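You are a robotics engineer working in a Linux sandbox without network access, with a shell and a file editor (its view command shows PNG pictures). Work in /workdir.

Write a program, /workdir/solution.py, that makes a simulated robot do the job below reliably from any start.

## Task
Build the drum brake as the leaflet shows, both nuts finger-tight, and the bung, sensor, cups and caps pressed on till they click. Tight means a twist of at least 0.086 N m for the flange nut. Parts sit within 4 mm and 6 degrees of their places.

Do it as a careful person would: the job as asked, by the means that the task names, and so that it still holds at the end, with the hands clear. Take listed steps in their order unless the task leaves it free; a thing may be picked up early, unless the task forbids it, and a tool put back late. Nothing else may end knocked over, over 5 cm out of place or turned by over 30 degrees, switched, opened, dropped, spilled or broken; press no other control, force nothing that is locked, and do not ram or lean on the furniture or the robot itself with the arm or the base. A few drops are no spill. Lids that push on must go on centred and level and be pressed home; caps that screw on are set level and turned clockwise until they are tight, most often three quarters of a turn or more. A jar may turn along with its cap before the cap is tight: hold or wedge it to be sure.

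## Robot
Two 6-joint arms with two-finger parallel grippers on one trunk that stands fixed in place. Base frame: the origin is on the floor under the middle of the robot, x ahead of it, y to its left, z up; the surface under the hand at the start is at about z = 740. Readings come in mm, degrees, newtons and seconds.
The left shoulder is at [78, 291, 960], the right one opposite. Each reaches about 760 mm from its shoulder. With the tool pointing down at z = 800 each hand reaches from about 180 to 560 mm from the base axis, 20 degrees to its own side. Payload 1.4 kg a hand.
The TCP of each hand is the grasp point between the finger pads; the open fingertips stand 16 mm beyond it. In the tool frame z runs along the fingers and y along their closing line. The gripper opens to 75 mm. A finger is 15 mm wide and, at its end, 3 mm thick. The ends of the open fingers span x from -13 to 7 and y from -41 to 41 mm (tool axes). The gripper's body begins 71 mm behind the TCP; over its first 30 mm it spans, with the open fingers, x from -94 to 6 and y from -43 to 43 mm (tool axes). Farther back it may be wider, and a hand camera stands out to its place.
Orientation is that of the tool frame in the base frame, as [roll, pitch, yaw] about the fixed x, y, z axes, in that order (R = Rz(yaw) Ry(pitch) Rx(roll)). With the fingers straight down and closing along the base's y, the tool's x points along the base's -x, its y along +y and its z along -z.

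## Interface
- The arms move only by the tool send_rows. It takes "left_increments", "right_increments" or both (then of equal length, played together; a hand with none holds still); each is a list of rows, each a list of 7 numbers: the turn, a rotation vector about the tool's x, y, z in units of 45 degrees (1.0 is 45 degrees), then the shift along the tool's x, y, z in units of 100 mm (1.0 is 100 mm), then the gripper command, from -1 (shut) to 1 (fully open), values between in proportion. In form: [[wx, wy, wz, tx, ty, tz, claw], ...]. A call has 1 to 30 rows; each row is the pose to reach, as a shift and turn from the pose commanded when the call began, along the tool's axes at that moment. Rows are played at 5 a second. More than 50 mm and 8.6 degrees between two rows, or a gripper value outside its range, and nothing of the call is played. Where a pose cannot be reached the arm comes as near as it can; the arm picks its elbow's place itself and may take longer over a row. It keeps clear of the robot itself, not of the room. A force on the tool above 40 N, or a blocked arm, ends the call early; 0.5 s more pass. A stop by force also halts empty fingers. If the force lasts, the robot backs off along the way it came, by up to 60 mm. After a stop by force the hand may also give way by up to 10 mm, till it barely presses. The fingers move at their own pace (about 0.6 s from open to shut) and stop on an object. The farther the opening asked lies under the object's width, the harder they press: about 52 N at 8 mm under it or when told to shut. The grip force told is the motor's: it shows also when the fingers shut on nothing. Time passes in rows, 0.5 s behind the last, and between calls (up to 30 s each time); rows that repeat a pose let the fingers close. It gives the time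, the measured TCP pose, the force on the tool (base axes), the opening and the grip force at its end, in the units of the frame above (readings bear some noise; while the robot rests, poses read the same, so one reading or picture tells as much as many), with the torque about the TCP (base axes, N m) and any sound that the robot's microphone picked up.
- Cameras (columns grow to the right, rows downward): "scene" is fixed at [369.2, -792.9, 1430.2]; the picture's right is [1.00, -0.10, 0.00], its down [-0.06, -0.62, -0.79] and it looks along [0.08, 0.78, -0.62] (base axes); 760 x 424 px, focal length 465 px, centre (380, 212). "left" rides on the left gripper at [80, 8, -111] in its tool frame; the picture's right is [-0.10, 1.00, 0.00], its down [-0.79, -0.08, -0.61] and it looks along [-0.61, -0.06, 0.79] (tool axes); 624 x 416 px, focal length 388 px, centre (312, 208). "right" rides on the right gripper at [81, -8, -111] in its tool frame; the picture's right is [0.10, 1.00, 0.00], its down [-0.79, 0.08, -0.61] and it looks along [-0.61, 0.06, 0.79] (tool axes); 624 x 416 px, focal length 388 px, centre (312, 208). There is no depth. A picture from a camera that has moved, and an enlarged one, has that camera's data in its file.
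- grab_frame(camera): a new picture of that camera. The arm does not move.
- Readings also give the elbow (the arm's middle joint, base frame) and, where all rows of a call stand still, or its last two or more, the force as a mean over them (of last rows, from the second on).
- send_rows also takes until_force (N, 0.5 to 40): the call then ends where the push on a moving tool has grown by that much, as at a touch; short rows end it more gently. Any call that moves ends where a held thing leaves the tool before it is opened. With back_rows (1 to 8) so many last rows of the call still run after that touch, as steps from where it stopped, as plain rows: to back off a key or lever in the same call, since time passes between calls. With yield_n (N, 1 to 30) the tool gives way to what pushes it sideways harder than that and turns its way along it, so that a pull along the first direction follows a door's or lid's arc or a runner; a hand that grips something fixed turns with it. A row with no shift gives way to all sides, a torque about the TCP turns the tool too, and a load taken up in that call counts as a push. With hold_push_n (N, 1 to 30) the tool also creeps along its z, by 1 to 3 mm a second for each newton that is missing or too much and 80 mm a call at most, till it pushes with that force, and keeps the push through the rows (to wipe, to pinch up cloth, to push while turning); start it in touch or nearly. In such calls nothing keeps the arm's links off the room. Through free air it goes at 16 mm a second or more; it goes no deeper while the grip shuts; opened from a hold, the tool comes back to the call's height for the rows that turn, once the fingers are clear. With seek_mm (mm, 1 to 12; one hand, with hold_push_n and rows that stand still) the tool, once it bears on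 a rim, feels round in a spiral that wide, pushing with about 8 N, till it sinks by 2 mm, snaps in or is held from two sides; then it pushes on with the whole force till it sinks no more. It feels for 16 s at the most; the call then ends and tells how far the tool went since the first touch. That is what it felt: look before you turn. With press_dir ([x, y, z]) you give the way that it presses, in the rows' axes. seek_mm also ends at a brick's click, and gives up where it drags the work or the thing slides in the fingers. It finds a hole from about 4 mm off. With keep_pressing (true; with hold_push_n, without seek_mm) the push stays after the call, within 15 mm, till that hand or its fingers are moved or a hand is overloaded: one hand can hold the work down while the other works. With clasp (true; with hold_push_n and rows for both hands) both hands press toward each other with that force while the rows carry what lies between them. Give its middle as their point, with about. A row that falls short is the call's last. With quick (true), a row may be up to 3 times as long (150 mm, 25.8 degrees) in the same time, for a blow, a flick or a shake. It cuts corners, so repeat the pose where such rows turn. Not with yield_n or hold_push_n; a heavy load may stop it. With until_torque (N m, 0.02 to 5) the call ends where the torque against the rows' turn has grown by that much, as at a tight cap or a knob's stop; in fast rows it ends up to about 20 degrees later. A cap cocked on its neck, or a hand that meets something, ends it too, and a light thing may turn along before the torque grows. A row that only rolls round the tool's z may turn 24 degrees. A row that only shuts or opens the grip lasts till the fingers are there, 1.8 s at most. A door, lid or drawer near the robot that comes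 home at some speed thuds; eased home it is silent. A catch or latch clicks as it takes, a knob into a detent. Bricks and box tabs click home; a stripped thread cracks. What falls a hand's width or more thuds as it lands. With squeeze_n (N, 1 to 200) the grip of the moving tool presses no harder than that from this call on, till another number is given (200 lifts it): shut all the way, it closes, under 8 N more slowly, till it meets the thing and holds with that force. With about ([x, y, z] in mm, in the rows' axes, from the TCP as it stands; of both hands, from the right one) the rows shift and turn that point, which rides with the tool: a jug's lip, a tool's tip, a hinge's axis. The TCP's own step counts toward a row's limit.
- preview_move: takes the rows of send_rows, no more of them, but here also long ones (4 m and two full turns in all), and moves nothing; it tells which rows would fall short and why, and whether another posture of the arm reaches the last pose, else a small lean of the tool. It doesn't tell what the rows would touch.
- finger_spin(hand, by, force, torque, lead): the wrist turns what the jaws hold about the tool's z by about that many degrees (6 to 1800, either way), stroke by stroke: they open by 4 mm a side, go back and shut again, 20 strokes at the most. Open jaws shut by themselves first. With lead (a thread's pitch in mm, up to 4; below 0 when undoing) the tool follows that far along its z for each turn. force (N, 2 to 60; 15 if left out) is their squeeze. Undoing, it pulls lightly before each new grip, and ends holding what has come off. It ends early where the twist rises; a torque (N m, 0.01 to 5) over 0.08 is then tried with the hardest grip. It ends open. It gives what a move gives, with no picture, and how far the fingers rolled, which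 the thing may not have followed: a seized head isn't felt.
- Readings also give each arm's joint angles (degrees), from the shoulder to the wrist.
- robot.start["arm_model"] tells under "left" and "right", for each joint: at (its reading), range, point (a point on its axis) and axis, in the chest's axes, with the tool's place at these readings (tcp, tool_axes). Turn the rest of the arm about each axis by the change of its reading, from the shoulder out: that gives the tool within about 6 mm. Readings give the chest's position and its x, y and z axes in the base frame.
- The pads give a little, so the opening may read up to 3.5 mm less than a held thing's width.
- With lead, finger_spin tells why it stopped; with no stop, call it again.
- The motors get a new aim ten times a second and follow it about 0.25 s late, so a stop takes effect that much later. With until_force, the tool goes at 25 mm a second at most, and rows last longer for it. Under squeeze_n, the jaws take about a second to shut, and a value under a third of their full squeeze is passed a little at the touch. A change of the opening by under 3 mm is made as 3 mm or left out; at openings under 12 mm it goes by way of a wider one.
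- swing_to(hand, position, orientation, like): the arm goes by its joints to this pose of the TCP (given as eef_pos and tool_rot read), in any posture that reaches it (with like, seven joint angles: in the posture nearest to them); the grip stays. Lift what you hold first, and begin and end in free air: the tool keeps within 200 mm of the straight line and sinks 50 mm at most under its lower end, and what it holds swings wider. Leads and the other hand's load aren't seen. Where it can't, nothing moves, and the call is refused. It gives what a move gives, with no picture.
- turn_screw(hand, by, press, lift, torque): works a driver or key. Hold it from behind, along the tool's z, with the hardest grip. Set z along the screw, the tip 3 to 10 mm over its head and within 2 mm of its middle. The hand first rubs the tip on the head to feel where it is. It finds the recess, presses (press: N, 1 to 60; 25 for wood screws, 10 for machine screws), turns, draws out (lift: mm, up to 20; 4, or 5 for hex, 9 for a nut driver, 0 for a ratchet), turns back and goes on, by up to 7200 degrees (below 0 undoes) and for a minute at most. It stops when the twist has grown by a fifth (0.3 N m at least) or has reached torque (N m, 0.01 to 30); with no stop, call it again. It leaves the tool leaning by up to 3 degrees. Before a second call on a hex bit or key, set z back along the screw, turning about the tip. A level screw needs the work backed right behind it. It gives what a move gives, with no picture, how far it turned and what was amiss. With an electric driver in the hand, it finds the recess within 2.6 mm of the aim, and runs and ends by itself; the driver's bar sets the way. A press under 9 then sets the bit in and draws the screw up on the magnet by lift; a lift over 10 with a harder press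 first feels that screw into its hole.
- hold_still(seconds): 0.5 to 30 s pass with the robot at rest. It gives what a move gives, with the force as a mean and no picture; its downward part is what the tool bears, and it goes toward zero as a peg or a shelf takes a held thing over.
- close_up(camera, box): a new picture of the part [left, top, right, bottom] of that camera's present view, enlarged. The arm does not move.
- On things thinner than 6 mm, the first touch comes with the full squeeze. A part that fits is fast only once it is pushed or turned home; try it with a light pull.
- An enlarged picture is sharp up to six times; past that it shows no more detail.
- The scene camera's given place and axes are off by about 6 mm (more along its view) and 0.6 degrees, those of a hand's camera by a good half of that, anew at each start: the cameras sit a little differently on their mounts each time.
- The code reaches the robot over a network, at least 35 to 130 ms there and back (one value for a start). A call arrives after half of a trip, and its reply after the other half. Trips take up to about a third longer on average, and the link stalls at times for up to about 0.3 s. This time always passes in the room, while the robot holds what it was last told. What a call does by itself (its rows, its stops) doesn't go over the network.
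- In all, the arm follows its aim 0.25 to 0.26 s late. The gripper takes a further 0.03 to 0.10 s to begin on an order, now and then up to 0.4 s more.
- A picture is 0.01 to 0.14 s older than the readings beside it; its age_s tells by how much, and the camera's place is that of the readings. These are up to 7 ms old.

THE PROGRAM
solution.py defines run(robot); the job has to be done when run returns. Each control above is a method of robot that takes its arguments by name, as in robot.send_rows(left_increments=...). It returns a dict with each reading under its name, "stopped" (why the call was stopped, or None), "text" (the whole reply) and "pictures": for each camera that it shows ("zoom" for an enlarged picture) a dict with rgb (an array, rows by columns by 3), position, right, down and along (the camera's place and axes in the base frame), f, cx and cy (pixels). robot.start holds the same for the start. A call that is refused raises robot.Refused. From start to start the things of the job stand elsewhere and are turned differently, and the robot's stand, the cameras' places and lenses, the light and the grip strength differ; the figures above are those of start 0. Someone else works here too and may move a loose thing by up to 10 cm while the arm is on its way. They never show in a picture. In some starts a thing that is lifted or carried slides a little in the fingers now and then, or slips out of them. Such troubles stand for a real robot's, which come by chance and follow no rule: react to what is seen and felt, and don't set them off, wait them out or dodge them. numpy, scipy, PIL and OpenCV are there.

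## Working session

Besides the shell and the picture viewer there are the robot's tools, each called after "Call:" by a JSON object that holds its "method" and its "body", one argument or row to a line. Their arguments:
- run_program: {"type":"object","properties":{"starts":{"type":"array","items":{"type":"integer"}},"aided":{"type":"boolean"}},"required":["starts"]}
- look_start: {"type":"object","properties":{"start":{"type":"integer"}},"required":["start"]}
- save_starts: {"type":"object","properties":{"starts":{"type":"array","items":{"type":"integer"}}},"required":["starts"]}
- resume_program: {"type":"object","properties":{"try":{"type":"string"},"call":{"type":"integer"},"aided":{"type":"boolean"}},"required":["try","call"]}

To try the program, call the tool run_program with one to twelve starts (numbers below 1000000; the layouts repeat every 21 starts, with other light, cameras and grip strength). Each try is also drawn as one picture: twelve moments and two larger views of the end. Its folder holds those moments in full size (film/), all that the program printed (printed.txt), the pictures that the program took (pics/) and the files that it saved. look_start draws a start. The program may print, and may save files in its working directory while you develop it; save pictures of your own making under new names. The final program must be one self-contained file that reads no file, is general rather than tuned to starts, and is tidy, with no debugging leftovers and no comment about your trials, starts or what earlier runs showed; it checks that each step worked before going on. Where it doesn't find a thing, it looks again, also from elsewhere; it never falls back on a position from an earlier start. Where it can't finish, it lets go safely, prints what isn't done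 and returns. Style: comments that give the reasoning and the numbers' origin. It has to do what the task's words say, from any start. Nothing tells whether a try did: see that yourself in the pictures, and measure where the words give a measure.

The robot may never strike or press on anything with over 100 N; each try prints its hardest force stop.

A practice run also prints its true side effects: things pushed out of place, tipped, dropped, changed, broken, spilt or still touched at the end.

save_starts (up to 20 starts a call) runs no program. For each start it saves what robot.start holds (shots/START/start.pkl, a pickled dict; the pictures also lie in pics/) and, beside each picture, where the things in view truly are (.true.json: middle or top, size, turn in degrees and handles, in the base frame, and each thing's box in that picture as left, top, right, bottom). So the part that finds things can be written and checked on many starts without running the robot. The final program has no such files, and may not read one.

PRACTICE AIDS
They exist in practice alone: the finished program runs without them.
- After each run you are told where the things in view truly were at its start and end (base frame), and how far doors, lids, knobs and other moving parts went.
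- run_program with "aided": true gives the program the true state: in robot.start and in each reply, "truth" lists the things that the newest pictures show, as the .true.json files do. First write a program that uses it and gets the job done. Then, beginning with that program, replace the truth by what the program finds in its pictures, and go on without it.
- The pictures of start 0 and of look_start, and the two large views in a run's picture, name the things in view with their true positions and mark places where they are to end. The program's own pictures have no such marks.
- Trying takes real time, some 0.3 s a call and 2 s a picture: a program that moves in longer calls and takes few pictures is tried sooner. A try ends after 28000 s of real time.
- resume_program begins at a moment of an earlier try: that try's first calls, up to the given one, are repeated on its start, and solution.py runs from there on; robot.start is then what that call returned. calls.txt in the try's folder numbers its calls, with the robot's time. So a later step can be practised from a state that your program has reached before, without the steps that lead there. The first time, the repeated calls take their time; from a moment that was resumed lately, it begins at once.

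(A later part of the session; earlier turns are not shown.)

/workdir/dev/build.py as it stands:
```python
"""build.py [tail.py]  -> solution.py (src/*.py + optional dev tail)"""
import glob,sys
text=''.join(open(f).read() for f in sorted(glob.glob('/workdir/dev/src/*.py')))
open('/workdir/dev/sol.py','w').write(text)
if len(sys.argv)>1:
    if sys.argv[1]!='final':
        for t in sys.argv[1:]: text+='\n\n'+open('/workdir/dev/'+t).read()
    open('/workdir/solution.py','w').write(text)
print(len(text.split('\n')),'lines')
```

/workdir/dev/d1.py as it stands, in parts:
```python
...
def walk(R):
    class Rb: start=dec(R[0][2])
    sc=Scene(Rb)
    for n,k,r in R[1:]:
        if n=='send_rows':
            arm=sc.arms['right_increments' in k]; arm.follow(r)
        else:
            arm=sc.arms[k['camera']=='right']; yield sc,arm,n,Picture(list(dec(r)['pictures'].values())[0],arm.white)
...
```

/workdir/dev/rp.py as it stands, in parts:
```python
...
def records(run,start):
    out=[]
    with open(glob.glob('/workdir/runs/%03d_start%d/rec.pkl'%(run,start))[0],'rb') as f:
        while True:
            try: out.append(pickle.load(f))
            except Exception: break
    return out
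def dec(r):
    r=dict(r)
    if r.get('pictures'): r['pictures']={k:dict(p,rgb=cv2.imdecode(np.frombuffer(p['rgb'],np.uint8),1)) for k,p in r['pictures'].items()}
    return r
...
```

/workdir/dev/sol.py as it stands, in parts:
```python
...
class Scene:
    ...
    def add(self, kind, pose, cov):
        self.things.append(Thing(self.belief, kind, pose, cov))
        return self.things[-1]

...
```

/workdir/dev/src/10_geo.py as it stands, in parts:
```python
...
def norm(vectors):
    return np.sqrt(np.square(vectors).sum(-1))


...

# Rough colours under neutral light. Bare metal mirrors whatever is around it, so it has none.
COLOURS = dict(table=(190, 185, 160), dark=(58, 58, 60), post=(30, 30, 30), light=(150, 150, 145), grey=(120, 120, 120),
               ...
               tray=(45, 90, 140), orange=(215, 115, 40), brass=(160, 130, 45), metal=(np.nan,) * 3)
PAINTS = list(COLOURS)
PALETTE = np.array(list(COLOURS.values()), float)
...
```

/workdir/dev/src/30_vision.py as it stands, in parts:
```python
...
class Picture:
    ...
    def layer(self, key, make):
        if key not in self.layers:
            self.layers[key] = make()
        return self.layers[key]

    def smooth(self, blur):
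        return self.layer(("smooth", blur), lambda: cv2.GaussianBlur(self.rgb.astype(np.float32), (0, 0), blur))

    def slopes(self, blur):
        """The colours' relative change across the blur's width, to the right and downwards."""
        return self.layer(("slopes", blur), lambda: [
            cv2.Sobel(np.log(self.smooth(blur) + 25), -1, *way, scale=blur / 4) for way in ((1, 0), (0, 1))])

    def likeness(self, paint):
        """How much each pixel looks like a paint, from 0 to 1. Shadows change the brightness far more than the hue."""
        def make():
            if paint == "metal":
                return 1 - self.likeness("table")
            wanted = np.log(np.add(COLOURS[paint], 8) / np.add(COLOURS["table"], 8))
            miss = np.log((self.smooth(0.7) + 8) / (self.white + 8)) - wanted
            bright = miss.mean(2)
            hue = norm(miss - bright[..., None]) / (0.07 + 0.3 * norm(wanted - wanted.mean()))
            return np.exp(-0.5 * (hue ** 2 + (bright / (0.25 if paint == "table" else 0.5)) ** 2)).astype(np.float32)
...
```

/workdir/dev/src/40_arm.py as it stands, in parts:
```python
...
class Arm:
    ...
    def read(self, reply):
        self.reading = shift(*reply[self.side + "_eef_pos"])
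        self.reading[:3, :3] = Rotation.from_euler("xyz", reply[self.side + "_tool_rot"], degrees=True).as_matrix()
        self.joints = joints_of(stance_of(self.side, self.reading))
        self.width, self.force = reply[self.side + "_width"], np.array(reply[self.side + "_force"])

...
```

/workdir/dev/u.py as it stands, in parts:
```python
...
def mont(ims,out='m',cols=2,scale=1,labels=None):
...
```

```bash
cd /workdir/dev; cat src/30_vision.py
```

```text
# ---------------------------------------------------------------- seeing a shape in a picture

class Picture:
    """One picture, for things given in its camera's frame. White is the table's colour as this camera shows it."""

    def __init__(self, data, white):
        self.rgb, self.white = np.asarray(data["rgb"]), white
        self.focal, self.centre = data["f"], np.array([data["cx"], data["cy"]]) - 0.5
        self.size = np.array(self.rgb.shape[1::-1])
        self.layers = {}

    def project(self, points):
        return points[..., :2] / np.maximum(points[..., 2:], 1.0) * self.focal + self.centre

    def rays(self, pixels):
        return np.insert((np.asarray(pixels, float) - self.centre) / self.focal, 2, 1.0, -1)

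    def holds(self, pixels, margin=0):
        return ((pixels > margin) & (pixels < self.size - 1 - margin)).all(-1)

    def layer(self, key, make):
        if key not in self.layers:
            self.layers[key] = make()
        return self.layers[key]

    def smooth(self, blur):
        return self.layer(("smooth", blur), lambda: cv2.GaussianBlur(self.rgb.astype(np.float32), (0, 0), blur))

    def slopes(self, blur):
        """The colours' relative change across the blur's width, to the right and downwards."""
        return self.layer(("slopes", blur), lambda: [
            cv2.Sobel(np.log(self.smooth(blur) + 25), -1, *way, scale=blur / 4) for way in ((1, 0), (0, 1))])

    def likeness(self, paint):
        """How much each pixel looks like a paint, from 0 to 1. Shadows change the brightness far more than the hue."""
        def make():
            if paint == "metal":
                return 1 - self.likeness("table")
            wanted = np.log(np.add(COLOURS[paint], 8) / np.add(COLOURS["table"], 8))
            miss = np.log((self.smooth(0.7) + 8) / (self.white + 8)) - wanted
            bright = miss.mean(2)
            hue = norm(miss - bright[..., None]) / (0.07 + 0.3 * norm(wanted - wanted.mean()))
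            return np.exp(-0.5 * (hue ** 2 + (bright / (0.25 if paint == "table" else 0.5)) ** 2)).astype(np.float32)
        return self.layer(paint, make)

    def covered(self, shape):
        """The pixels that a shape covers."""
        mask = np.zeros(self.rgb.shape[:2], np.uint8)
        for triangle in np.clip(self.project(shape.triangles), -9000, 9000).round().astype(np.int32):
            cv2.fillConvexPoly(mask, triangle, 1)
        return mask


def sample(layer, pixels):
    """A layer's values at rows of pixels."""
    return cv2.remap(layer, pixels.astype(np.float32), None, cv2.INTER_LINEAR, borderMode=cv2.BORDER_REPLICATE)


def first_hit(picture, solid, pixels):
    """Depth and paint of the nearest face behind each pixel; the table's paint where there is none."""
    tri = solid.triangles
    keep = ((np.cross(tri[:, 1] - tri[:, 0], tri[:, 2] - tri[:, 0]) * tri[:, 0]).sum(1) < -1e-6) & (tri[..., 2].min(1) > 5)
    tri, paints = tri[keep], solid.paints[keep]
    corner = picture.project(tri)
    low, high = corner.min(1), corner.max(1)
    # Pair each triangle with the pixels in its range of columns, then weed the pairs out.
    order = np.argsort(pixels[:, 0])
    first, last = (np.searchsorted(pixels[order, 0], side[:, 0]) for side in (low, high))
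    face = np.repeat(np.arange(len(tri)), last - first)
    point = order[np.arange(len(face)) + np.repeat(last - np.cumsum(last - first), last - first)]
    keep = (pixels[point, 1] >= low[face, 1]) & (pixels[point, 1] <= high[face, 1])
    face, point = face[keep], point[keep]
    away = corner[face] - pixels[point, None]
    b, c = np.roll(away, -1, 1), np.roll(away, -2, 1)
    share = b[..., 0] * c[..., 1] - b[..., 1] * c[..., 0]
    share /= share.sum(1, keepdims=True) - 1e-12
    keep = (share > -1e-6).all(1)
    face, point = face[keep], point[keep]
    found = 1 / (share[keep] / tri[face, :, 2]).sum(1)
    order = np.argsort(-found)
    depth, paint = np.full(len(pixels), 1e6), np.zeros(len(pixels), int)
    depth[point[order]], paint[point[order]] = found[order], paints[face[order]]
    return depth, paint


class Edges:
    """Points along the edges of a shape that a picture should show, with the colour step expected across each."""

    def __init__(self, picture, shape, pose, others=None, most=500):
        seen = shape.at(pose)
        facing = (seen.normals * seen.lines[:, :1]).sum(-1)
        ends = picture.project(seen.lines)
        length = norm(ends[:, 1] - ends[:, 0])
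        length *= (facing[:, 0] * facing[:, 1] <= 0) & (seen.lines[..., 2].min(1) > 20) & picture.holds(ends, -100).any(1)
        total = np.cumsum(length)
        self.gap = max(2.0, total[-1] / most)
        marks = np.arange(self.gap / 2, total[-1], self.gap)
        line = np.searchsorted(total, marks)
        along = seen.lines[line, 1] - seen.lines[line, 0]
        points = seen.lines[line, 1] - ((total[line] - marks) / length[line])[:, None] * along
        pixels = picture.project(points)
        normals = unit(ends[line, 1] - ends[line, 0])[:, ::-1] * (1, -1)
        depth, paint = (a.reshape(3, -1) for a in first_hit(
            picture, seen if others is None else seen + others,
            np.concatenate([pixels - 1.2 * normals, pixels + 1.2 * normals, pixels])))
        keep = picture.holds(pixels, 3) & (depth[2] > points[:, 2] - 0.4)
        if shape.paints[0] != PAINTS.index("finger"):
            keep &= (paint[:2] != PAINTS.index("finger")).all(0)
        self.picture, self.pixels, self.normals = picture, pixels[keep], normals[keep]
        self.points, self.tangents = apply(inv(pose), points[keep]), unit(along[keep]) @ pose[:3, :3]
        self.paints = paint[:2, keep].T
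        self.own = np.isin(self.paints, shape.paints) & (np.abs(depth[:2] - points[:, 2]) < 4).T[keep]
        colours = np.log(PALETTE[self.paints] + 20)
        step = np.nan_to_num(colours[:, 1] - colours[:, 0])
        self.steps = unit(step) * (norm(step) > 0.6)[:, None]

    def __len__(self):
        return len(self.points)

    def search(self, reach, blur):
        """The best few edge crossings within reach of each point: their offsets (pixels) and strengths (0 to 1)."""
        strides = np.arange(-int(reach / blur) - 2, int(reach / blur) + 3) * blur
        grid = self.pixels[:, None] + strides[:, None] * self.normals[:, None]
        along = self.normals[:, None, ::-1] * (1.5 * blur, -1.5 * blur)
        colour = sum(sample(self.picture.smooth(blur), grid + k * along) for k in (-1, 0, 1)) / 3
        slope = (colour[:, 2:] - colour[:, :-2]) / (colour[:, 1:-1] + 25)
        score = np.where(self.steps.any(1)[:, None], (slope * self.steps[:, None]).sum(-1), norm(slope))
        before, here, after = score[:, :-2], score[:, 1:-1], score[:, 2:]
        offset = strides[2:-2] + blur * np.clip((before - after) / (2 * (before - 2 * here + after) - 1e-9), -0.5, 0.5)
        # Grain gives slopes of about 0.02, the weakest true edges 0.05, most of them 0.2 and more.
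        strength = np.where((here > before) & (here >= after) & (here > 0.02), here ** 2 / (here ** 2 + 0.1 ** 2), 0)
        best = np.argsort(-strength, 1)[:, :5]
        self.offset, self.strength = (np.take_along_axis(a, best, 1) for a in (offset, strength))

    def slope(self, pose):
        """How the points move across their edges, in pixels, with a twist of the pose."""
        points = apply(pose, self.points)
        pull = np.c_[self.normals, -(self.normals * points[:, :2]).sum(1) / points[:, 2]] * self.picture.focal / points[:, 2:]
        pull = pull @ pose[:3, :3]
        return np.c_[pull, np.cross(self.points, pull) * np.pi / 180]

    def match(self, pose, sigma):
        """How far each point lies from its likely crossing at this pose, and how sure that is."""
        moved = ((self.picture.project(apply(pose, self.points)) - self.pixels) * self.normals).sum(1)
        miss = self.offset - moved[:, None]
        weight = self.strength * np.exp(-0.5 * (miss / sigma) ** 2)
        total = weight.sum(1)
        return (weight * miss).sum(1) / (total + 1e-9), total / (total + 0.15)

    def agreement(self, picture, poses, blur, count, hidden=None):
        """For each of many poses, how well so many of the points meet the edges and colours that they should."""
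        chosen = np.linspace(0, len(self), min(count, len(self)), endpoint=False).astype(int)
        turned = poses[:, :3, :3].transpose(0, 2, 1).astype(np.float32)
        points = self.points[chosen].astype(np.float32) @ turned + poses[:, None, :3, 3].astype(np.float32)
        pixels = picture.project(points)
        ways = unit(picture.project(points + self.tangents[chosen].astype(np.float32) @ turned) - pixels)
        right, down = (sample(layer, pixels) for layer in picture.slopes(blur))
        across, along = right * ways[..., 1:] - down * ways[..., :1], right * ways[..., :1] + down * ways[..., 1:]
        steps = self.steps[chosen]
        score = np.where(steps.any(1), (across * steps).sum(-1), norm(across)) - 0.7 * norm(along)
        score = np.maximum(score / (np.abs(score) + 0.12), -0.2)
        for side, sign in enumerate((-2.0, 2.0)):
            paints, own = self.paints[chosen, side], self.own[chosen, side]
            for paint in set(paints[own]) - {PAINTS.index("metal")}:
                some = own & (paints == paint)
                beside = pixels[:, some] + ways[:, some, ::-1] * (sign, -sign)
                score[:, some] += 0.5 * (sample(picture.likeness(PAINTS[paint]), beside) - 0.4)
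        seen = picture.holds(pixels, 2)
        if hidden is not None:
            seen &= sample(hidden, pixels) == 0
        return (score * seen).sum(1) / np.maximum(seen.sum(1), 0.8 * len(chosen))


@dataclass
class Fit:
    pose: np.ndarray
    information: np.ndarray   # about a twist of the pose, from this picture alone
    quality: float            # the share of the edges that were found
    length: float             # of the edges in view, in pixels


# Fixed draws from a normal distribution, to try out the poses that an estimate leaves open.
DRAWS = np.random.default_rng(0).standard_normal((1500, 6))


def fit_shape(picture, shape, pose, cov, others=None):
    """Fits a shape's edges to a picture, starting from a pose with a covariance. None if it is out of sight."""
    prior, stiffness = pose, np.linalg.inv(cov)
    edges = Edges(picture, shape, pose, others)
    if len(edges) < 12:
        return None
    slope = edges.slope(pose)
    doubt = np.sqrt((slope @ cov * slope).sum(1).mean())
    # Where neighbouring edges could be mistaken for each other, first try many poses, in ever finer rounds.
    best, root, scale = np.zeros((1, 6)), np.linalg.cholesky(cov), 1.4
    while doubt * scale > 2:
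        tries = best[np.arange(len(DRAWS)) % len(best)] + scale * DRAWS
        blur = float(np.clip(np.round(doubt * scale / 6), 1, 4))
        score = edges.agreement(picture, prior @ from_twists(tries @ root.T), blur, 70) - 0.004 * (tries ** 2).sum(1)
        best, scale = tries[np.argsort(-score)[:6]], scale / 3
        pose = prior @ from_twist(root @ best[0])
    for reach in (5, 3):
        if reach == 3 or pose is not prior:
            edges = Edges(picture, shape, pose, others)
        if len(edges) < 12:
            return None
        edges.search(1.5 * reach, 1.0)
        for sigma in np.geomspace(reach / 2, 0.9, 5):
            (miss, weight), slope = edges.match(pose, sigma), edges.slope(pose)
            # Points that lie closer than 16 pixels share their errors.
            weight = weight * min(edges.gap / 16, 1) / sigma ** 2
            information = slope.T @ (slope * weight[:, None])
            pose = pose @ from_twist(np.linalg.solve(
                information + stiffness, slope.T @ (weight * miss) - stiffness @ to_twist(inv(prior) @ pose)))
    return Fit(pose, information, edges.match(pose, 1.0)[1].mean(), len(edges) * edges.gap)


@lru_cache(maxsize=None)
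def outline_from(kind, way):
    """A kind's edges as they show from a direction in its own frame."""
    along = -unit(np.array(way, float))
    right = unit(np.cross(along, (0.6, 0.8, 0.01)))
    pose = shift(z=400)
    pose[:3, :3] = right, np.cross(along, right), along
    return Edges(Picture(dict(rgb=np.zeros((416, 624, 3), np.uint8), f=600.0, cx=312, cy=208), None), kind.shape, pose, most=200)


def propose(picture, camera, kind, rest, wanted, hidden, most=3):
    """The likeliest poses of a part that rests like so on some level, over the wanted pixels: (score, pose)."""
    corners = apply(rest, kind.shape.corners)
    size, middle = norm(corners[:, :2]).max(), corners[:, 2].mean()
    pixel = (camera[2, 3] - middle) / picture.focal
    # Only where its colour shows, in steps that shift its edges by no more than the blur's width.
    window = (int(14 / pixel) | 1,) * 2
    near = (cv2.blur(picture.likeness(kind.paint) * (hidden == 0), window) > 0.2) & wanted
    blur = 4 if kind is PLATE else 2 if size > 20 else 1
    stride = blur + 1
    rays = picture.rays(np.argwhere(near[::stride, ::stride])[:, ::-1] * stride) @ camera[:3, :3].T
    rays = rays[rays[:, 2] < -0.5]
    places = camera[:3, 3] + rays * (middle - camera[2, 3]) / rays[:, 2:]
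    if not len(places):
        return []
    period = 360 if lean(rest) > 1 else 360 / kind.symmetry if kind.symmetry else 1
    yaws = np.linspace(0, period, int(np.ceil(np.radians(period) * size / pixel / (2 * stride))), endpoint=False)
    turned = np.array([turn(z=yaw) @ rest for yaw in yaws])
    place, yaw = np.divmod(np.arange(len(places) * len(yaws)), len(yaws))
    # A few points weed out most poses; the rest get more.
    for count, share in ((10, 0.05), (60, 1.0)):
        poses = turned[yaw]
        poses[:, :2, 3] += places[place, :2]
        ways = np.round(2.5 * unit(((camera[:3, 3] - poses[:, :3, 3])[:, None] @ poses[:, :3, :3])[:, 0])).astype(int)
        keys, score = ways @ (100, 10, 1), np.zeros(len(poses))
        for key in np.unique(keys):
            group = np.flatnonzero(keys == key)
            edges = outline_from(kind, tuple(ways[group[0]]))
            for some in np.array_split(group, len(group) * count // 50000 + 1):
                score[some] = edges.agreement(picture, inv(camera) @ poses[some], blur, count, hidden)
        best = np.argsort(-score)[:int(len(score) * share) + 300]
        place, yaw, poses, score = place[best], yaw[best], poses[best], score[best]
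    found = []
    while len(score) and len(found) < most and score[0] > 0.2:
        found.append((score[0], poses[0]))
        apart = norm(poses[:, :2, 3] - poses[0, :2, 3]) > min(size, 15)
        poses, score = poses[apart], score[apart]
    return found
```

```bash
cd /workdir/dev; cat src/40_arm.py; cat src/50_scene.py
```

```text
# ---------------------------------------------------------------- what is believed, and how surely

class Belief:
    """One Kalman filter for the errors of both arms and of all things, which keep their estimates themselves."""

    def __init__(self):
        self.cov, self.members = np.zeros((0, 0)), []

    def join(self, member, cov):
        """Takes a member in and tells its rows."""
        self.members.append(member)
        self.cov = block_diag(self.cov, cov)
        return slice(len(self.cov) - len(cov), len(self.cov))

    def widen(self, rows, slope):
        """A slope by some rows as one by all of them."""
        full = np.zeros((len(slope), len(self.cov)))
        full[:, rows] = slope
        return full

    def learn(self, slope, step, before, after):
        """Passes on that a quantity with this slope has moved by a step, and its covariance from before to after."""
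        gain = np.linalg.solve(before, slope @ self.cov).T
        for member in self.members:
            member.correct(gain[member.rows] @ step)
        self.cov -= gain @ (before - after) @ gain.T
        self.cov = (self.cov + self.cov.T) / 2

    def tie(self, rows, slope, noise):
        """From now on these rows' error is what the slope makes of the present errors, plus noise."""
        self.cov[rows] = slope @ self.cov
        self.cov[:, rows] = self.cov @ slope.T
        self.cov[rows, rows] += noise


# ---------------------------------------------------------------- the arms
# The links' sizes come from robot.start["arm_model"] and from readings at many poses. Each arm turns about an upright
# axis; shoulder, elbow and wrist pitch work in that plane; then the wrist leans sideways and rolls.

AXES = dict(left=np.array([60.0, 300.0, 960.0]), right=np.array([60.0, -300.0, 960.0]))
UPPER_ARM, FOREARM, WRIST_LINK, SHOULDER_OUT = 264.0, 252.3, 74.0, 20.0
WRIST_TO_TOOL = turn(y=180) @ shift(44.3, 0, 166.3)
STRETCH = 508.0          # from shoulder to wrist; a straighter elbow no longer follows well
ROW_SHIFT, ROW_TURN = 42.0, 7.5   # a little under what one row may do
# The first joint's link trails its motor by this much, as pictures of the plate showed, and the others' by less.
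BACKLASH = np.array([0.14, 0.04, 0.0, 0.0, 0.0, 0.0])


def stance_of(side, pose):
    """A tool pose as the arm's azimuth, its wrist's distance out from and up from the shoulder, tilt, lean and roll."""
    wrist = pose @ inv(WRIST_TO_TOOL)
    x, y, z = wrist[:3, 3] - AXES[side]
    azimuth = np.degrees(np.arctan2(y, x))
    rot = turn(z=-azimuth) @ wrist
    tilt = -np.arctan2(rot[0, 2], rot[2, 2])
    return np.array([azimuth, np.hypot(x, y) - SHOULDER_OUT - WRIST_LINK * np.sin(tilt), z + WRIST_LINK * np.cos(tilt),
                     *np.degrees([tilt, np.arcsin(-rot[1, 2]), np.arctan2(rot[1, 0], rot[1, 1])])])


def pose_of(side, stance):
    azimuth, out, up, tilt, sideways, roll = stance
    return (shift(*AXES[side]) @ turn(z=azimuth) @ shift(SHOULDER_OUT + out, 0, up) @ turn(y=-tilt)
            @ shift(z=-WRIST_LINK) @ turn(x=sideways) @ turn(z=roll) @ WRIST_TO_TOOL)


def joints_of(stance):
    azimuth, out, up, tilt, sideways, roll = stance
    bend = np.arccos(np.clip((out ** 2 + up ** 2 - UPPER_ARM ** 2 - FOREARM ** 2) / (2 * UPPER_ARM * FOREARM), -1, 0.9995))
    shoulder = np.arctan2(out, up) - np.arctan2(FOREARM * np.sin(bend), UPPER_ARM + FOREARM * np.cos(bend))
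    shoulder, bend = np.degrees([shoulder, bend])
    return np.array([azimuth, shoulder, bend, 180 - tilt - shoulder - bend, sideways, roll])


def stance_at(joints):
    azimuth, shoulder, bend, pitch, sideways, roll = joints
    angles, links = np.radians([shoulder, shoulder + bend]), np.array([UPPER_ARM, FOREARM])
    return np.array([azimuth, links @ np.sin(angles), links @ np.cos(angles), 180 - shoulder - bend - pitch, sideways, roll])


def between(first, last, step=ROW_SHIFT):
    """Poses along the straight way from one pose to another."""
    way, spin = last[:3, 3] - first[:3, 3], to_twist(inv(first) @ last)[3:]
    count = int(max(norm(way) / step, norm(spin) / ROW_TURN)) + 1
    return [shift(*way * share) @ first @ turn(*spin * share) for share in np.arange(1, count + 1) / count]


class Arm:
    """One arm. Its true joints are the readings plus slowly changing offsets plus the play of the moment."""

    def __init__(self, robot, side, belief):
        self.robot, self.side, self.belief = robot, side, belief
        self.offset, self.play, self.bend = np.zeros(6), np.zeros(6), np.eye(4)
        # The task tells of 2 to 6 degrees at the hand; pictures of the plate put nearly all of it in the wrist.
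        self.rows = belief.join(self, block_diag(spread(0.4, 1.0, 1.4, 2.5, 2, 3), spread(0.1, *[0.05] * 5),
                                                 spread(2, 1.5, 5, 0.3, 0.6, 0.3)))
        self.read(robot.start)
        self.command, self.claw, self.load = self.reading, 1.0, None
        data = robot.start["pictures"][side]
        camera = shift(*data["position"])
        camera[:3, :3] = Rotation.from_matrix(np.c_[data["right"], data["down"], data["along"]]).as_matrix()
        self.mount = inv(self.reading) @ camera
        self.white = np.array(COLOURS["table"], float)

    def correct(self, change):
        self.offset, self.play = self.offset + change[:6], self.play + change[6:12]
        self.bend = self.bend @ from_twist(change[12:])

    def read(self, reply):
        self.reading = shift(*reply[self.side + "_eef_pos"])
        self.reading[:3, :3] = Rotation.from_euler("xyz", reply[self.side + "_tool_rot"], degrees=True).as_matrix()
        self.joints = joints_of(stance_of(self.side, self.reading))
        self.width, self.force = reply[self.side + "_width"], np.array(reply[self.side + "_force"])

    def follow(self, reply):
        """Takes a reply's readings in. Whatever has moved is less sure than before."""
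        before, was = self.joints, self.reading
        self.read(reply)
        moved, far = self.joints - before, norm(self.reading[:3, 3] - was[:3, 3])
        far += 3 * norm(to_twist(inv(was) @ self.reading)[3:])
        kept = np.exp(-far / 6)
        self.play = np.clip(self.play * np.where(BACKLASH > 0, 1, kept) - moved * (BACKLASH > 0),
                            -np.maximum(BACKLASH, np.abs(self.play)), np.maximum(BACKLASH, np.abs(self.play)))
        noise = block_diag(spread(0.03, 0.05, 0.05, 0.1, 0.1, 0.1) * far / 200,
                           spread(0.05, 0.03, 0.04, 0.08, 0.08, 0.1) * (1 - kept ** 2), np.zeros((6, 6)))
        self.belief.tie(self.rows, self.belief.widen(self.rows, np.diag([1] * 6 + [kept] * 6 + [1] * 6)), noise)

    def tool_at(self, joints):
        return pose_of(self.side, stance_at(joints + self.offset + self.play)) @ self.bend

    @property
    def tool(self):
        """The tool's true pose, as far as it is known."""
        return self.tool_at(self.joints)

    @property
    def camera(self):
        return self.tool @ self.mount

    def slope(self):
        """How the tool's true pose changes with the filter's errors."""
        back = inv(self.tool)
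        by_joint = np.array([to_twist(back @ self.tool_at(self.joints + step)) / 0.01 for step in 0.01 * np.eye(6)]).T
        return self.belief.widen(self.rows, np.c_[by_joint, by_joint, np.eye(6)])

    def stance_for(self, goal):
        """The stance that will be read when the tool truly is at the goal; longer than the arm if that is too far."""
        stance = stance_of(self.side, goal @ inv(self.bend))
        joints = joints_of(stance)
        return stance + stance_at(joints - self.offset) - stance_at(joints)

    def strain(self, goal):
        """How awkward a true pose is for the arm: small in the middle of its ranges, infinite beyond them."""
        stance = self.stance_for(goal)
        _, _, bend, pitch, sideways, roll = joints_of(stance)
        stretch = norm(stance[1:3])
        # The wrist pitches to 88 degrees from a line that is 14 degrees off the forearm's, and rolls to 118.
        if stretch > STRETCH or bend > 140 or abs(pitch - 14) > 82 or abs(sideways) > 70 or abs(roll) > 112:
            return np.inf
        return (max(stretch - 470, 0) / 25) ** 2 + (roll / 90) ** 2 + (sideways / 40) ** 2

    def send(self, commands, **options):
        """Plays commanded poses. Tells the last reply, with "stopped" set if a row was out of reach, too."""
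        for first in range(0, len(commands), 30):
            steps = [to_twist(inv(self.command) @ pose) for pose in commands[first:first + 30]]
            rows = [[float(value) for value in (*step[3:] / 45, *step[:3] / 100, self.claw)] for step in steps]
            reply = self.robot.send_rows(**{self.side + "_increments": rows}, **options)
            self.follow(reply)
            if not reply["stopped"] and "out of reach" in reply["text"]:
                reply["stopped"] = "out of reach"
            # After a stop, or after creeping to a force, the robot's aim is about where the tool is.
            self.command = self.reading if reply["stopped"] or "hold_push_n" in options else commands[first:first + 30][-1]
            if reply["stopped"]:
                break
        return reply

    def open_to(self, width, **options):
        self.claw = float(np.clip(width / 37.5 - 1, -1, 1))
        return self.send([self.command] * 2, **options)

    def glide(self, goal, step=ROW_SHIFT, **options):
        """Goes straight to a true pose, as a step from the present aim, so that the present sag is made up for."""
        joints = joints_of(self.stance_for(goal))
        way = joints - self.joints - self.play
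        joints = self.joints + way + (BACKLASH * np.sign(way) + self.play) * np.minimum(np.abs(way) / 0.05, 1) * (BACKLASH > 0)
        wanted = pose_of(self.side, stance_at(joints))
        aim = shift(*(wanted[:3, 3] - self.reading[:3, 3])) @ self.command
        aim[:3, :3] = wanted[:3, :3] @ self.reading[:3, :3].T @ self.command[:3, :3]
        return self.send(between(self.command, aim, step), **options)

    def travel(self, goal, clear=FLOOR + 55):
        """Goes up, over and down to a true pose, with the hand and its load above the given height on the way over."""
        body = np.r_[hand_shape(75).corners, apply(self.load.pose, self.load.kind.shape.corners) if self.load else np.zeros((0, 3))]

        def raised(stance):
            stance = stance + (0, 0, max(clear - apply(pose_of(self.side, stance), body)[:, 2].min(), 0), 0, 0, 0)
            stance[1] = min(stance[1], np.sqrt(max(STRETCH ** 2 - stance[2] ** 2, 0)))
            return stance

        def drawn_in(stance):
            return stance - (0, max(norm(pose_of(self.side, stance)[:2, 3] - AXES[self.side][:2]) - 550, 0), 0, 0, 0, 0)

        first, last = stance_of(self.side, self.command), self.stance_for(goal)
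        corners = [raised(first), raised(last)]
        # The leaflet stands behind the plate: a wide swing keeps well inside of it.
        if abs(first[0] - last[0]) > 8:
            corners[1:1] = [drawn_in(stance) for stance in corners]
        way = [raised(a + (b - a) * share) for a, b in zip(corners, corners[1:])
               for share in np.linspace(0, 1, 2 + int(np.abs((b - a) / (3, 36, 36, 5, 6, 6)).max()))]
        commands = [self.command]
        # Repeated poses keep the arm, which follows a quarter of a second late, from cutting the two corners.
        for stance in way[:1] + way + way[-1:] + [last]:
            commands += between(commands[-1], pose_of(self.side, stance))
        return self.send(commands[1:])

    def picture(self, box=None):
        reply = (self.robot.grab_frame(camera=self.side) if box is None
                 else self.robot.close_up(camera=self.side, box=[float(edge) for edge in box]))
        return Picture(next(iter(reply["pictures"].values())), self.white)

    def hand(self):
        """The hand as its camera sees it."""
        return hand_shape(round(self.width, 1)).at(inv(self.mount))

    def calibrate(self, picture):
        """Finds the camera's true place from the open fingers, and its colour cast from the table."""
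        colours = picture.rgb[picture.covered(self.hand()) == 0]
        bright = colours.sum(1, dtype=int)
        self.white = picture.white = np.median(colours[bright > 0.8 * np.percentile(bright, 90)], 0)
        cov = carry(self.mount) @ spread(3, 3, 3, 0.35, 0.35, 0.35) @ carry(self.mount).T
        fit = fit_shape(picture, hand_shape(round(self.width, 1)), inv(self.mount), cov)
        if fit and fit.quality > 0.5:
            self.mount = inv(fit.pose)
        return fit


# ---------------------------------------------------------------- the things on the table

class Thing:
    """One thing. Its pose is in the base frame, or in the tool's frame while a hand holds it."""

    def __init__(self, belief, kind, pose, cov):
        self.belief, self.kind, self.pose = belief, kind, pose
        self.holder = self.seat = None
        self.rows = belief.join(self, cov)

    def correct(self, change):
        self.pose = self.pose @ from_twist(change)

    @property
    def place(self):
        return self.holder.tool @ self.pose if self.holder else self.pose

    @property
    def middle(self):
        return apply(self.place, self.kind.shape.corners.mean(0))

    def slope(self):
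        """How its place changes with the filter's errors."""
        own = self.belief.widen(self.rows, np.eye(6))
        return own + carry(inv(self.pose)) @ self.holder.slope() if self.holder else own

    def doubt(self, *sigmas):
        """Allows for its having moved."""
        self.belief.cov[self.rows, self.rows] += spread(*sigmas)


class Scene:
    """Finds the things and keeps track of them."""

    def __init__(self, robot):
        self.belief, self.things, self.plate = Belief(), [], None
        self.arms = [Arm(robot, side, self.belief) for side in AXES]
        for arm in self.arms:
            arm.calibrate(Picture(robot.start["pictures"][arm.side], None))

    def add(self, kind, pose, cov):
        self.things.append(Thing(self.belief, kind, pose, cov))
        return self.things[-1]

    def around(self, arm, middle, size, but=None):
        """All that may hide, or lie behind, something at this place, in the camera's frame."""
        back, shape = inv(arm.camera), arm.hand()
        aim = apply(back, middle)
        for thing in self.things:
            other = apply(back, thing.middle)
            reach = size / norm(aim) + norm(thing.kind.shape.corners).max() / norm(other)
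            if thing is not but and norm(unit(other) - unit(aim)) < 1.2 * reach:
                shape += thing.kind.shape.plain().at(back @ thing.place)
        return shape

    def measure(self, arm, picture, thing, least=0.4):
        """Fits a thing to a picture and, if it is there, learns from that. Tells the fit, or None if it is out of sight."""
        pose, size = inv(arm.camera) @ thing.place, norm(thing.kind.shape.corners - thing.kind.shape.corners.mean(0)).mean()
        slope = thing.slope() - carry(inv(thing.place) @ arm.tool) @ arm.slope()
        # The model and the picture's blur put an outline off by a little, which tells most on the distance.
        ray = pose[:3, 3] @ pose[:3, :3]
        blurred = 0.06 + 0.2 * norm(ray) / picture.focal
        noise = spread(*[0.08] * 3, *[0.1 + np.degrees(blurred / size)] * 3)
        noise[:3, :3] += np.outer(ray, ray) * (blurred / size) ** 2
        before = slope @ self.belief.cov @ slope.T + noise
        fit = fit_shape(picture, thing.kind.shape, pose, before, self.around(arm, thing.middle, 1.3 * size, thing))
        if fit and fit.quality > least:
            self.belief.learn(slope, to_twist(inv(pose) @ fit.pose), before, np.linalg.inv(np.linalg.inv(before) + fit.information))
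        return fit

    def viewpoint(self, arm, point, distance, tilt=-15, sideways=0, roll=0):
        """A pose from which the camera sees a point just beyond the fingertips, as steeply as the arm can."""
        ahead = apply(arm.mount, distance * unit(np.array([0, -0.3, 1])))
        x, y, _ = point - AXES[arm.side]
        for tilt in range(tilt, 56, 5):
            goal = (shift(*point) @ turn(z=np.degrees(np.arctan2(y, x))) @ turn(y=-tilt) @ turn(x=sideways)
                    @ turn(z=roll) @ turn(y=180) @ shift(*-ahead))
            if arm.strain(goal) < 3:
                return goal
        return None

    def park(self, arm):
        """Draws an arm back to its own side, clear of the other one and of the table."""
        x, y, _ = AXES[arm.side]
        arm.travel(shift(x + 230, 1.25 * y, TABLE + 190) @ turn(z=0.06 * y) @ turn(y=180))
```

```bash
cd /workdir/dev; cat rec.py s1.py rp.py d1.py d4.py u.py; ls ../runs | tail -20
```

```text
import pickle as _pk, time as _time
class Rec:
    """dev only: records every reply"""
    def __init__(s,robot):
        s.robot=robot; s.start=robot.start; s.Refused=robot.Refused; s.n=0; s.f=open('rec.pkl','wb'); s.put('start',{},robot.start)
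    def put(s,name,kw,r):
        r=dict(r)
        if r.get('pictures'): r['pictures']={k:dict(p,rgb=cv2.imencode('.png',p['rgb'])[1].tobytes()) for k,p in r['pictures'].items()}
        _pk.dump((name,kw,r),s.f); s.f.flush()
    def __getattr__(s,name):
        def call(**kw):
            r=getattr(s.robot,name)(**kw); s.n+=1; s.last=r; s.put(name,kw,r); return r
        return call
def run(robot):
    robot=Rec(robot); sc=Scene(robot)
    sc.park(sc.arms[1])
    for arm,sg in zip(sc.arms,(1,-1)):
        views=[((520,20),330,0,0,0),((533,36),260,-10,0,50*sg),((533,36),260,15,15*sg,-40*sg),((400,20+40*sg),280,-15,0,0)]
        views+=[((x,20+250*sg),290,-15,0,0) for x in(345,430,515,600,685,760)]
        for (x,y),d,t,s,r in views:
            g=sc.viewpoint(arm,np.array([x,y,TABLE+10.]),d,t,s,r)
            rep=arm.travel(g)
            if rep['stopped']: print(rep['stopped'])
            arm.picture()
            if d in(280,290):
                for box in([0,0,330,220],[294,0,624,220]): arm.picture(box)
        sc.park(arm)
"""replay helpers"""
from sol import *
import pickle,glob,u,time
np.set_printoptions(suppress=True,precision=2,linewidth=200)
def records(run,start):
    out=[]
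    with open(glob.glob('/workdir/runs/%03d_start%d/rec.pkl'%(run,start))[0],'rb') as f:
        while True:
            try: out.append(pickle.load(f))
            except Exception: break
    return out
def dec(r):
    r=dict(r)
    if r.get('pictures'): r['pictures']={k:dict(p,rgb=cv2.imdecode(np.frombuffer(p['rgb'],np.uint8),1)) for k,p in r['pictures'].items()}
    return r
def draw(pic,shape,pose,others=None,img=None,col=(255,0,255),scale=1,gamma=.7,most=400):
    if img is None:
        img=(255*(pic.rgb/255.)**gamma).astype(np.uint8)
        if scale!=1: img=cv2.resize(img,None,fx=scale,fy=scale,interpolation=cv2.INTER_CUBIC)
    e=Edges(pic,shape,pose,others,most)
    for x,y in np.round((e.pixels+.5)*scale-.5).astype(int): img[y,x]=col
    return img
from rp import *
import sys
NAME={'wheel speed sensor':SENSOR,'yellow inspection bung':BUNG,'anchor block':BLOCK,'wheel cylinder':CYLINDER,'leading brake shoe':LEADING,'trailing brake shoe':TRAILING,'anchor cover plate':COVER,'flange nut':NUT,'green hold-down spring':GREEN,'spring cup':CUP,'adjuster pawl':PAWL,'handbrake lever':LEVER,'adjuster strut':STRUT,'red return spring':RED,'blue return spring':BLUE,'teal pivot cap':CAP,'ribbed parts rest':TRAY}
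def truth(R):
    T={}
    for n,k,r in R:
        for t in r.get('truth') or []:
            if t['name'] in NAME: T[(t['name'],round(t['centre'][0]/3),round(t['centre'][1]/3))]=(NAME[t['name']],np.array(t['centre']),t['yaw'])
    return list(T.values())
def centre(kind,pose): c=kind.shape.corners; return apply(pose,(c.min(0)+c.max(0))/2)
def walk(R):
    class Rb: start=dec(R[0][2])
    sc=Scene(Rb)
    for n,k,r in R[1:]:
        if n=='send_rows':
            arm=sc.arms['right_increments' in k]; arm.follow(r)
        else:
            arm=sc.arms[k['camera']=='right']; yield sc,arm,n,Picture(list(dec(r)['pictures'].values())[0],arm.white)
def find_plate(sc,arm,pic):
    hidden=pic.covered(arm.hand()); cam=arm.camera
    c=propose(pic,cam,PLATE,shift(z=FLOOR),hidden==0,hidden,1)
    place=c[0][1]; best=None
    qs=[]
    for yaw in range(0,360,20):
        f=fit_shape(pic,PLATE.shape,inv(cam)@shift(*place[:3,3])@turn(z=yaw),spread(4,4,8,2.5,2.5,8),arm.hand()); qs.append(f.quality)
        if best is None or f.quality>best.quality: best=f
    P=cam@best.pose
    sc.plate=sc.add(PLATE,shift(*P[:2,3],FLOOR)@turn(z=heading(P)),spread(20,20,.3,.05,.05,4))
    return c[0][0],np.sort(qs)[-3:],P[:3,3],heading(P)
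if __name__=='__main__':
  for s in map(int,sys.argv[1:]):
    R=records(11,s); qs=[]; t0=time.time()
    for sc,arm,n,pic in walk(R):
        if n!='grab_frame': continue
        if sc.plate is None: print(s,find_plate(sc,arm,pic),time.time()-t0)
        f=sc.measure(arm,pic,sc.plate); qs.append(f.quality if f else 0)
    print(np.array(qs),'\n  ',sc.plate.pose[:3,3],heading(sc.plate.pose),*[a.offset for a in sc.arms],*[to_twist(a.bend) for a in sc.arms],time.time()-t0)
from d1 import *
def search(sc,arm,pic,kind,hidden,wanted):
    cam=arm.camera; out=[]
    rest=shift(z=RAILS if kind in(COVER,PAWL,LEVER,STRUT) else TABLE)
    for score,place in propose(pic,cam,kind,rest,wanted,hidden,3 if kind.paint in('metal','grey') or len(kind.seats)>1 else 2):
        c=centre(kind,place); others=sc.around(arm,c,100)
        f=fit_shape(pic,kind.shape,inv(cam)@place,spread(2,2,1.5,.7,.7,3),others)
        if f is None: continue
        e=Edges(pic,kind.shape,f.pose,others)
        if len(e)<12: continue
        a=e.agreement(pic,f.pose[None],1.,200)[0]
        full=Edges(pic,kind.shape,f.pose) 
        out.append(dict(kind=kind.name,score=score,q=f.quality,a=a,n=f.length,c=centre(kind,cam@f.pose),yaw=heading(cam@f.pose),px=pic.project(f.pose[:3,3])))
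    return out
if __name__=='__main__':
  for s in map(int,sys.argv[1:]):
    R=records(11,s); T=truth(R); C=[]; tm={}; i=0
    for sc,arm,n,pic in walk(R):
        if n!='grab_frame': continue
        if sc.plate is None: find_plate(sc,arm,pic)
        sc.measure(arm,pic,sc.plate); i+=1
        if (i-1)%10<3: continue
        hidden=cv2.dilate(pic.covered(arm.hand()),np.ones((5,5),np.uint8))
        wanted=(hidden|pic.covered(PLATE.shape.at(inv(arm.camera)@sc.plate.pose)))==0
        for k in STEPS+[TRAY]:
            t0=time.time(); c=search(sc,arm,pic,k,hidden,wanted); tm[k.name]=tm.get(k.name,0)+time.time()-t0
            for x in c:
                x['i']=i-1; d=[np.linalg.norm(x['c'][:2]-t[1][:2]) for t in T if t[0] is k]; x['d']=min(d) if d else -1
            C+=c
    pickle.dump((C,[(t[0].name,)+t[1:] for t in T]),open('/tmp/d4_%d.pkl'%s,'wb')); print(s,len(T),{k:round(v,1) for k,v in tm.items()},sum(tm.values()))
import numpy as np, cv2, pickle, glob, os
def last(k=-1): return sorted(glob.glob('/workdir/runs/*'))[k]
def rundir(n): return glob.glob('/workdir/runs/%03d_*'%n)[0]
def load(n): return pickle.load(open(rundir(n)+'/log.pkl','rb'))
def mont(ims,out='m',cols=2,scale=1,labels=None):
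    ims=[cv2.resize(m,None,fx=scale,fy=scale,interpolation=cv2.INTER_AREA if scale<1 else cv2.INTER_CUBIC) if scale!=1 else m.copy() for m in ims]
    h=max(m.shape[0] for m in ims); w=max(m.shape[1] for m in ims)
    W=np.zeros((h*((len(ims)+cols-1)//cols),w*cols,3),np.uint8)
    for i,m in enumerate(ims):
        m=np.ascontiguousarray(m)
        if m.ndim==2: m=np.dstack([m]*3)
        if labels is not None: cv2.putText(m,str(labels[i]),(4,16),0,.5,(255,0,255),1,cv2.LINE_AA)
        W[(i//cols)*h:(i//cols)*h+m.shape[0],(i%cols)*w:(i%cols)*w+m.shape[1]]=m
    cv2.imwrite('/workdir/v/%s.png'%out,W[...,::-1])
003_start9
004_start1
005_start9
006_start9
007_start4
008_start2
009_start9
010_start2
010_start9
011_start0
011_start1
011_start10
011_start2
011_start3
011_start4
011_start5
011_start6
011_start7
011_start8
011_start9
```

View /workdir/start0/pics/000_scene.png

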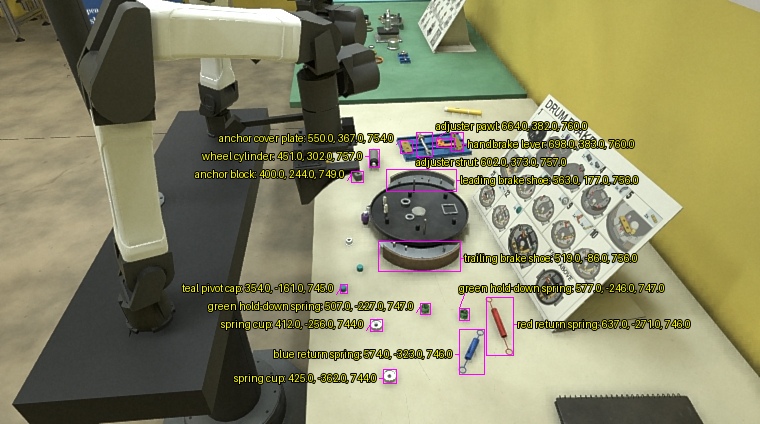

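```bash
cd /workdir; ls runs/003_start9/pics | head -60; cd dev; python3 -c "
from rp import *
R=records(11,9)
P=[list(dec(r)['pictures'].values())[0]['rgb'] for n,k,r in R if n=='grab_frame']
u.mont([P[i] for i in (0,3,4,5,6,7,8,9,13,14,16,18)],'a',3,.75)
"
```

```text
000_left.json
000_left.png
000_right.json
000_right.png
000_scene.json
000_scene.png
001_zoom.json
001_zoom.png
002_zoom.json
002_zoom.png
003_zoom.json
003_zoom.png
004_zoom.json
004_zoom.png
005_zoom.json
005_zoom.png
006_zoom.json
006_zoom.png
007_zoom.json
007_zoom.png
008_zoom.json
008_zoom.png
009_zoom.json
009_zoom.png
010_zoom.json
010_zoom.png
011_zoom.json
011_zoom.png
012_zoom.json
012_zoom.png
```

View /workdir/v/a.png

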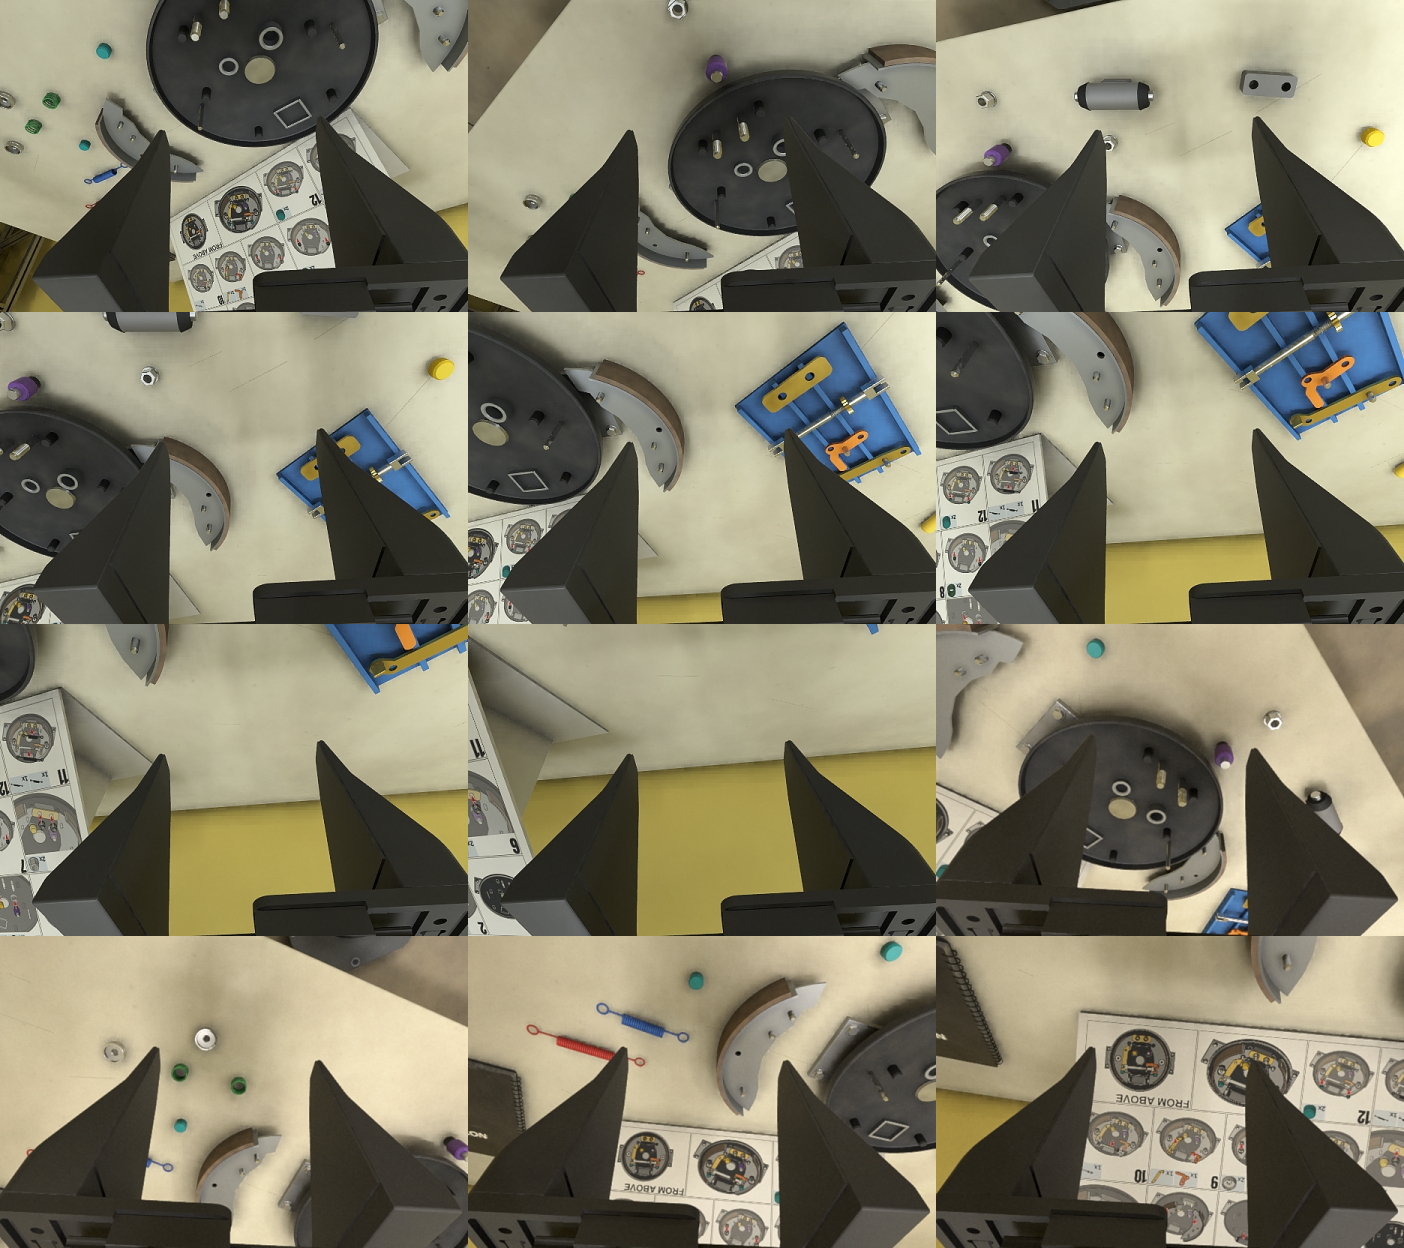

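```bash
cd /workdir/dev; python3 - <<'E'
import re
p='src/10_geo.py'; s=open(p).read()
a=s.index('# Rough colours'); b=s.index('PAINTS = list')
s=s[:a]+'''# Median colours in the hand cameras' pictures, scaled to this colour of the table. Bare metal mirrors whatever is
# around it, so it has none.
COLOURS = dict(table=(190, 185, 160), dark=(50, 50, 49), post=(24, 24, 22), light=(128, 122, 98), grey=(111, 110, 107),
               web=(130, 132, 128), brown=(75, 64, 47), black=(34, 33, 30), finger=(45, 44, 38), purple=(84, 61, 96),
               yellow=(182, 154, 40), teal=(60, 122, 117), green=(46, 77, 45), red=(124, 47, 39), blue=(45, 69, 113),
               tray=(59, 91, 130), orange=(192, 120, 51), brass=(150, 125, 50), metal=(np.nan,) * 3)
'''+s[b:]
open(p,'w').write(s)
p='src/30_vision.py'; s=open(p).read()
a=s.index('        def make():\n            if paint == "metal"'); b=s.index('        return self.layer(paint, make)')
s=s[:a]+'''        def make():
            if paint == "metal":   # it glints: its brightness changes from pixel to pixel
                right, down = self.slopes(1.0)
                return np.minimum(np.hypot(right, down).mean(2) / 0.2, 1)
            wanted = np.log(np.add(COLOURS[paint], 8) / np.add(COLOURS["table"], 8))
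            miss = self.layer("log", lambda: np.log((self.smooth(0.7) + 8) / (self.white + 8))) - wanted
            bright = miss.mean(2)
            hue = norm(miss - bright[..., None]) / (0.025 + 0.27 * norm(wanted - wanted.mean()))
            return np.exp(-0.5 * (hue ** 2 + (bright / 0.45) ** 2)).astype(np.float32)
'''+s[b:]
open(p,'w').write(s)
E
python3 build.py; cat > d6.py <<'E'
from d1 import *
ims=[]
for s,idx in((9,(4,16)),(3,(5,15)),(6,(6,14))):
    i=0
    for sc,arm,n,pic in walk(records(11,s)):
        if n!='grab_frame': continue
        if i in idx:
            ims+=[pic.rgb,(255*np.dstack([pic.likeness('metal'),pic.likeness('web'),pic.likeness('grey')])).astype(np.uint8),(255*np.dstack([pic.likeness('brass'),pic.likeness('green'),pic.likeness('brown')])).astype(np.uint8)]
        i+=1
u.mont(ims,'a',3,.6)
E
python3 d6.py
```

```text
984 lines
```

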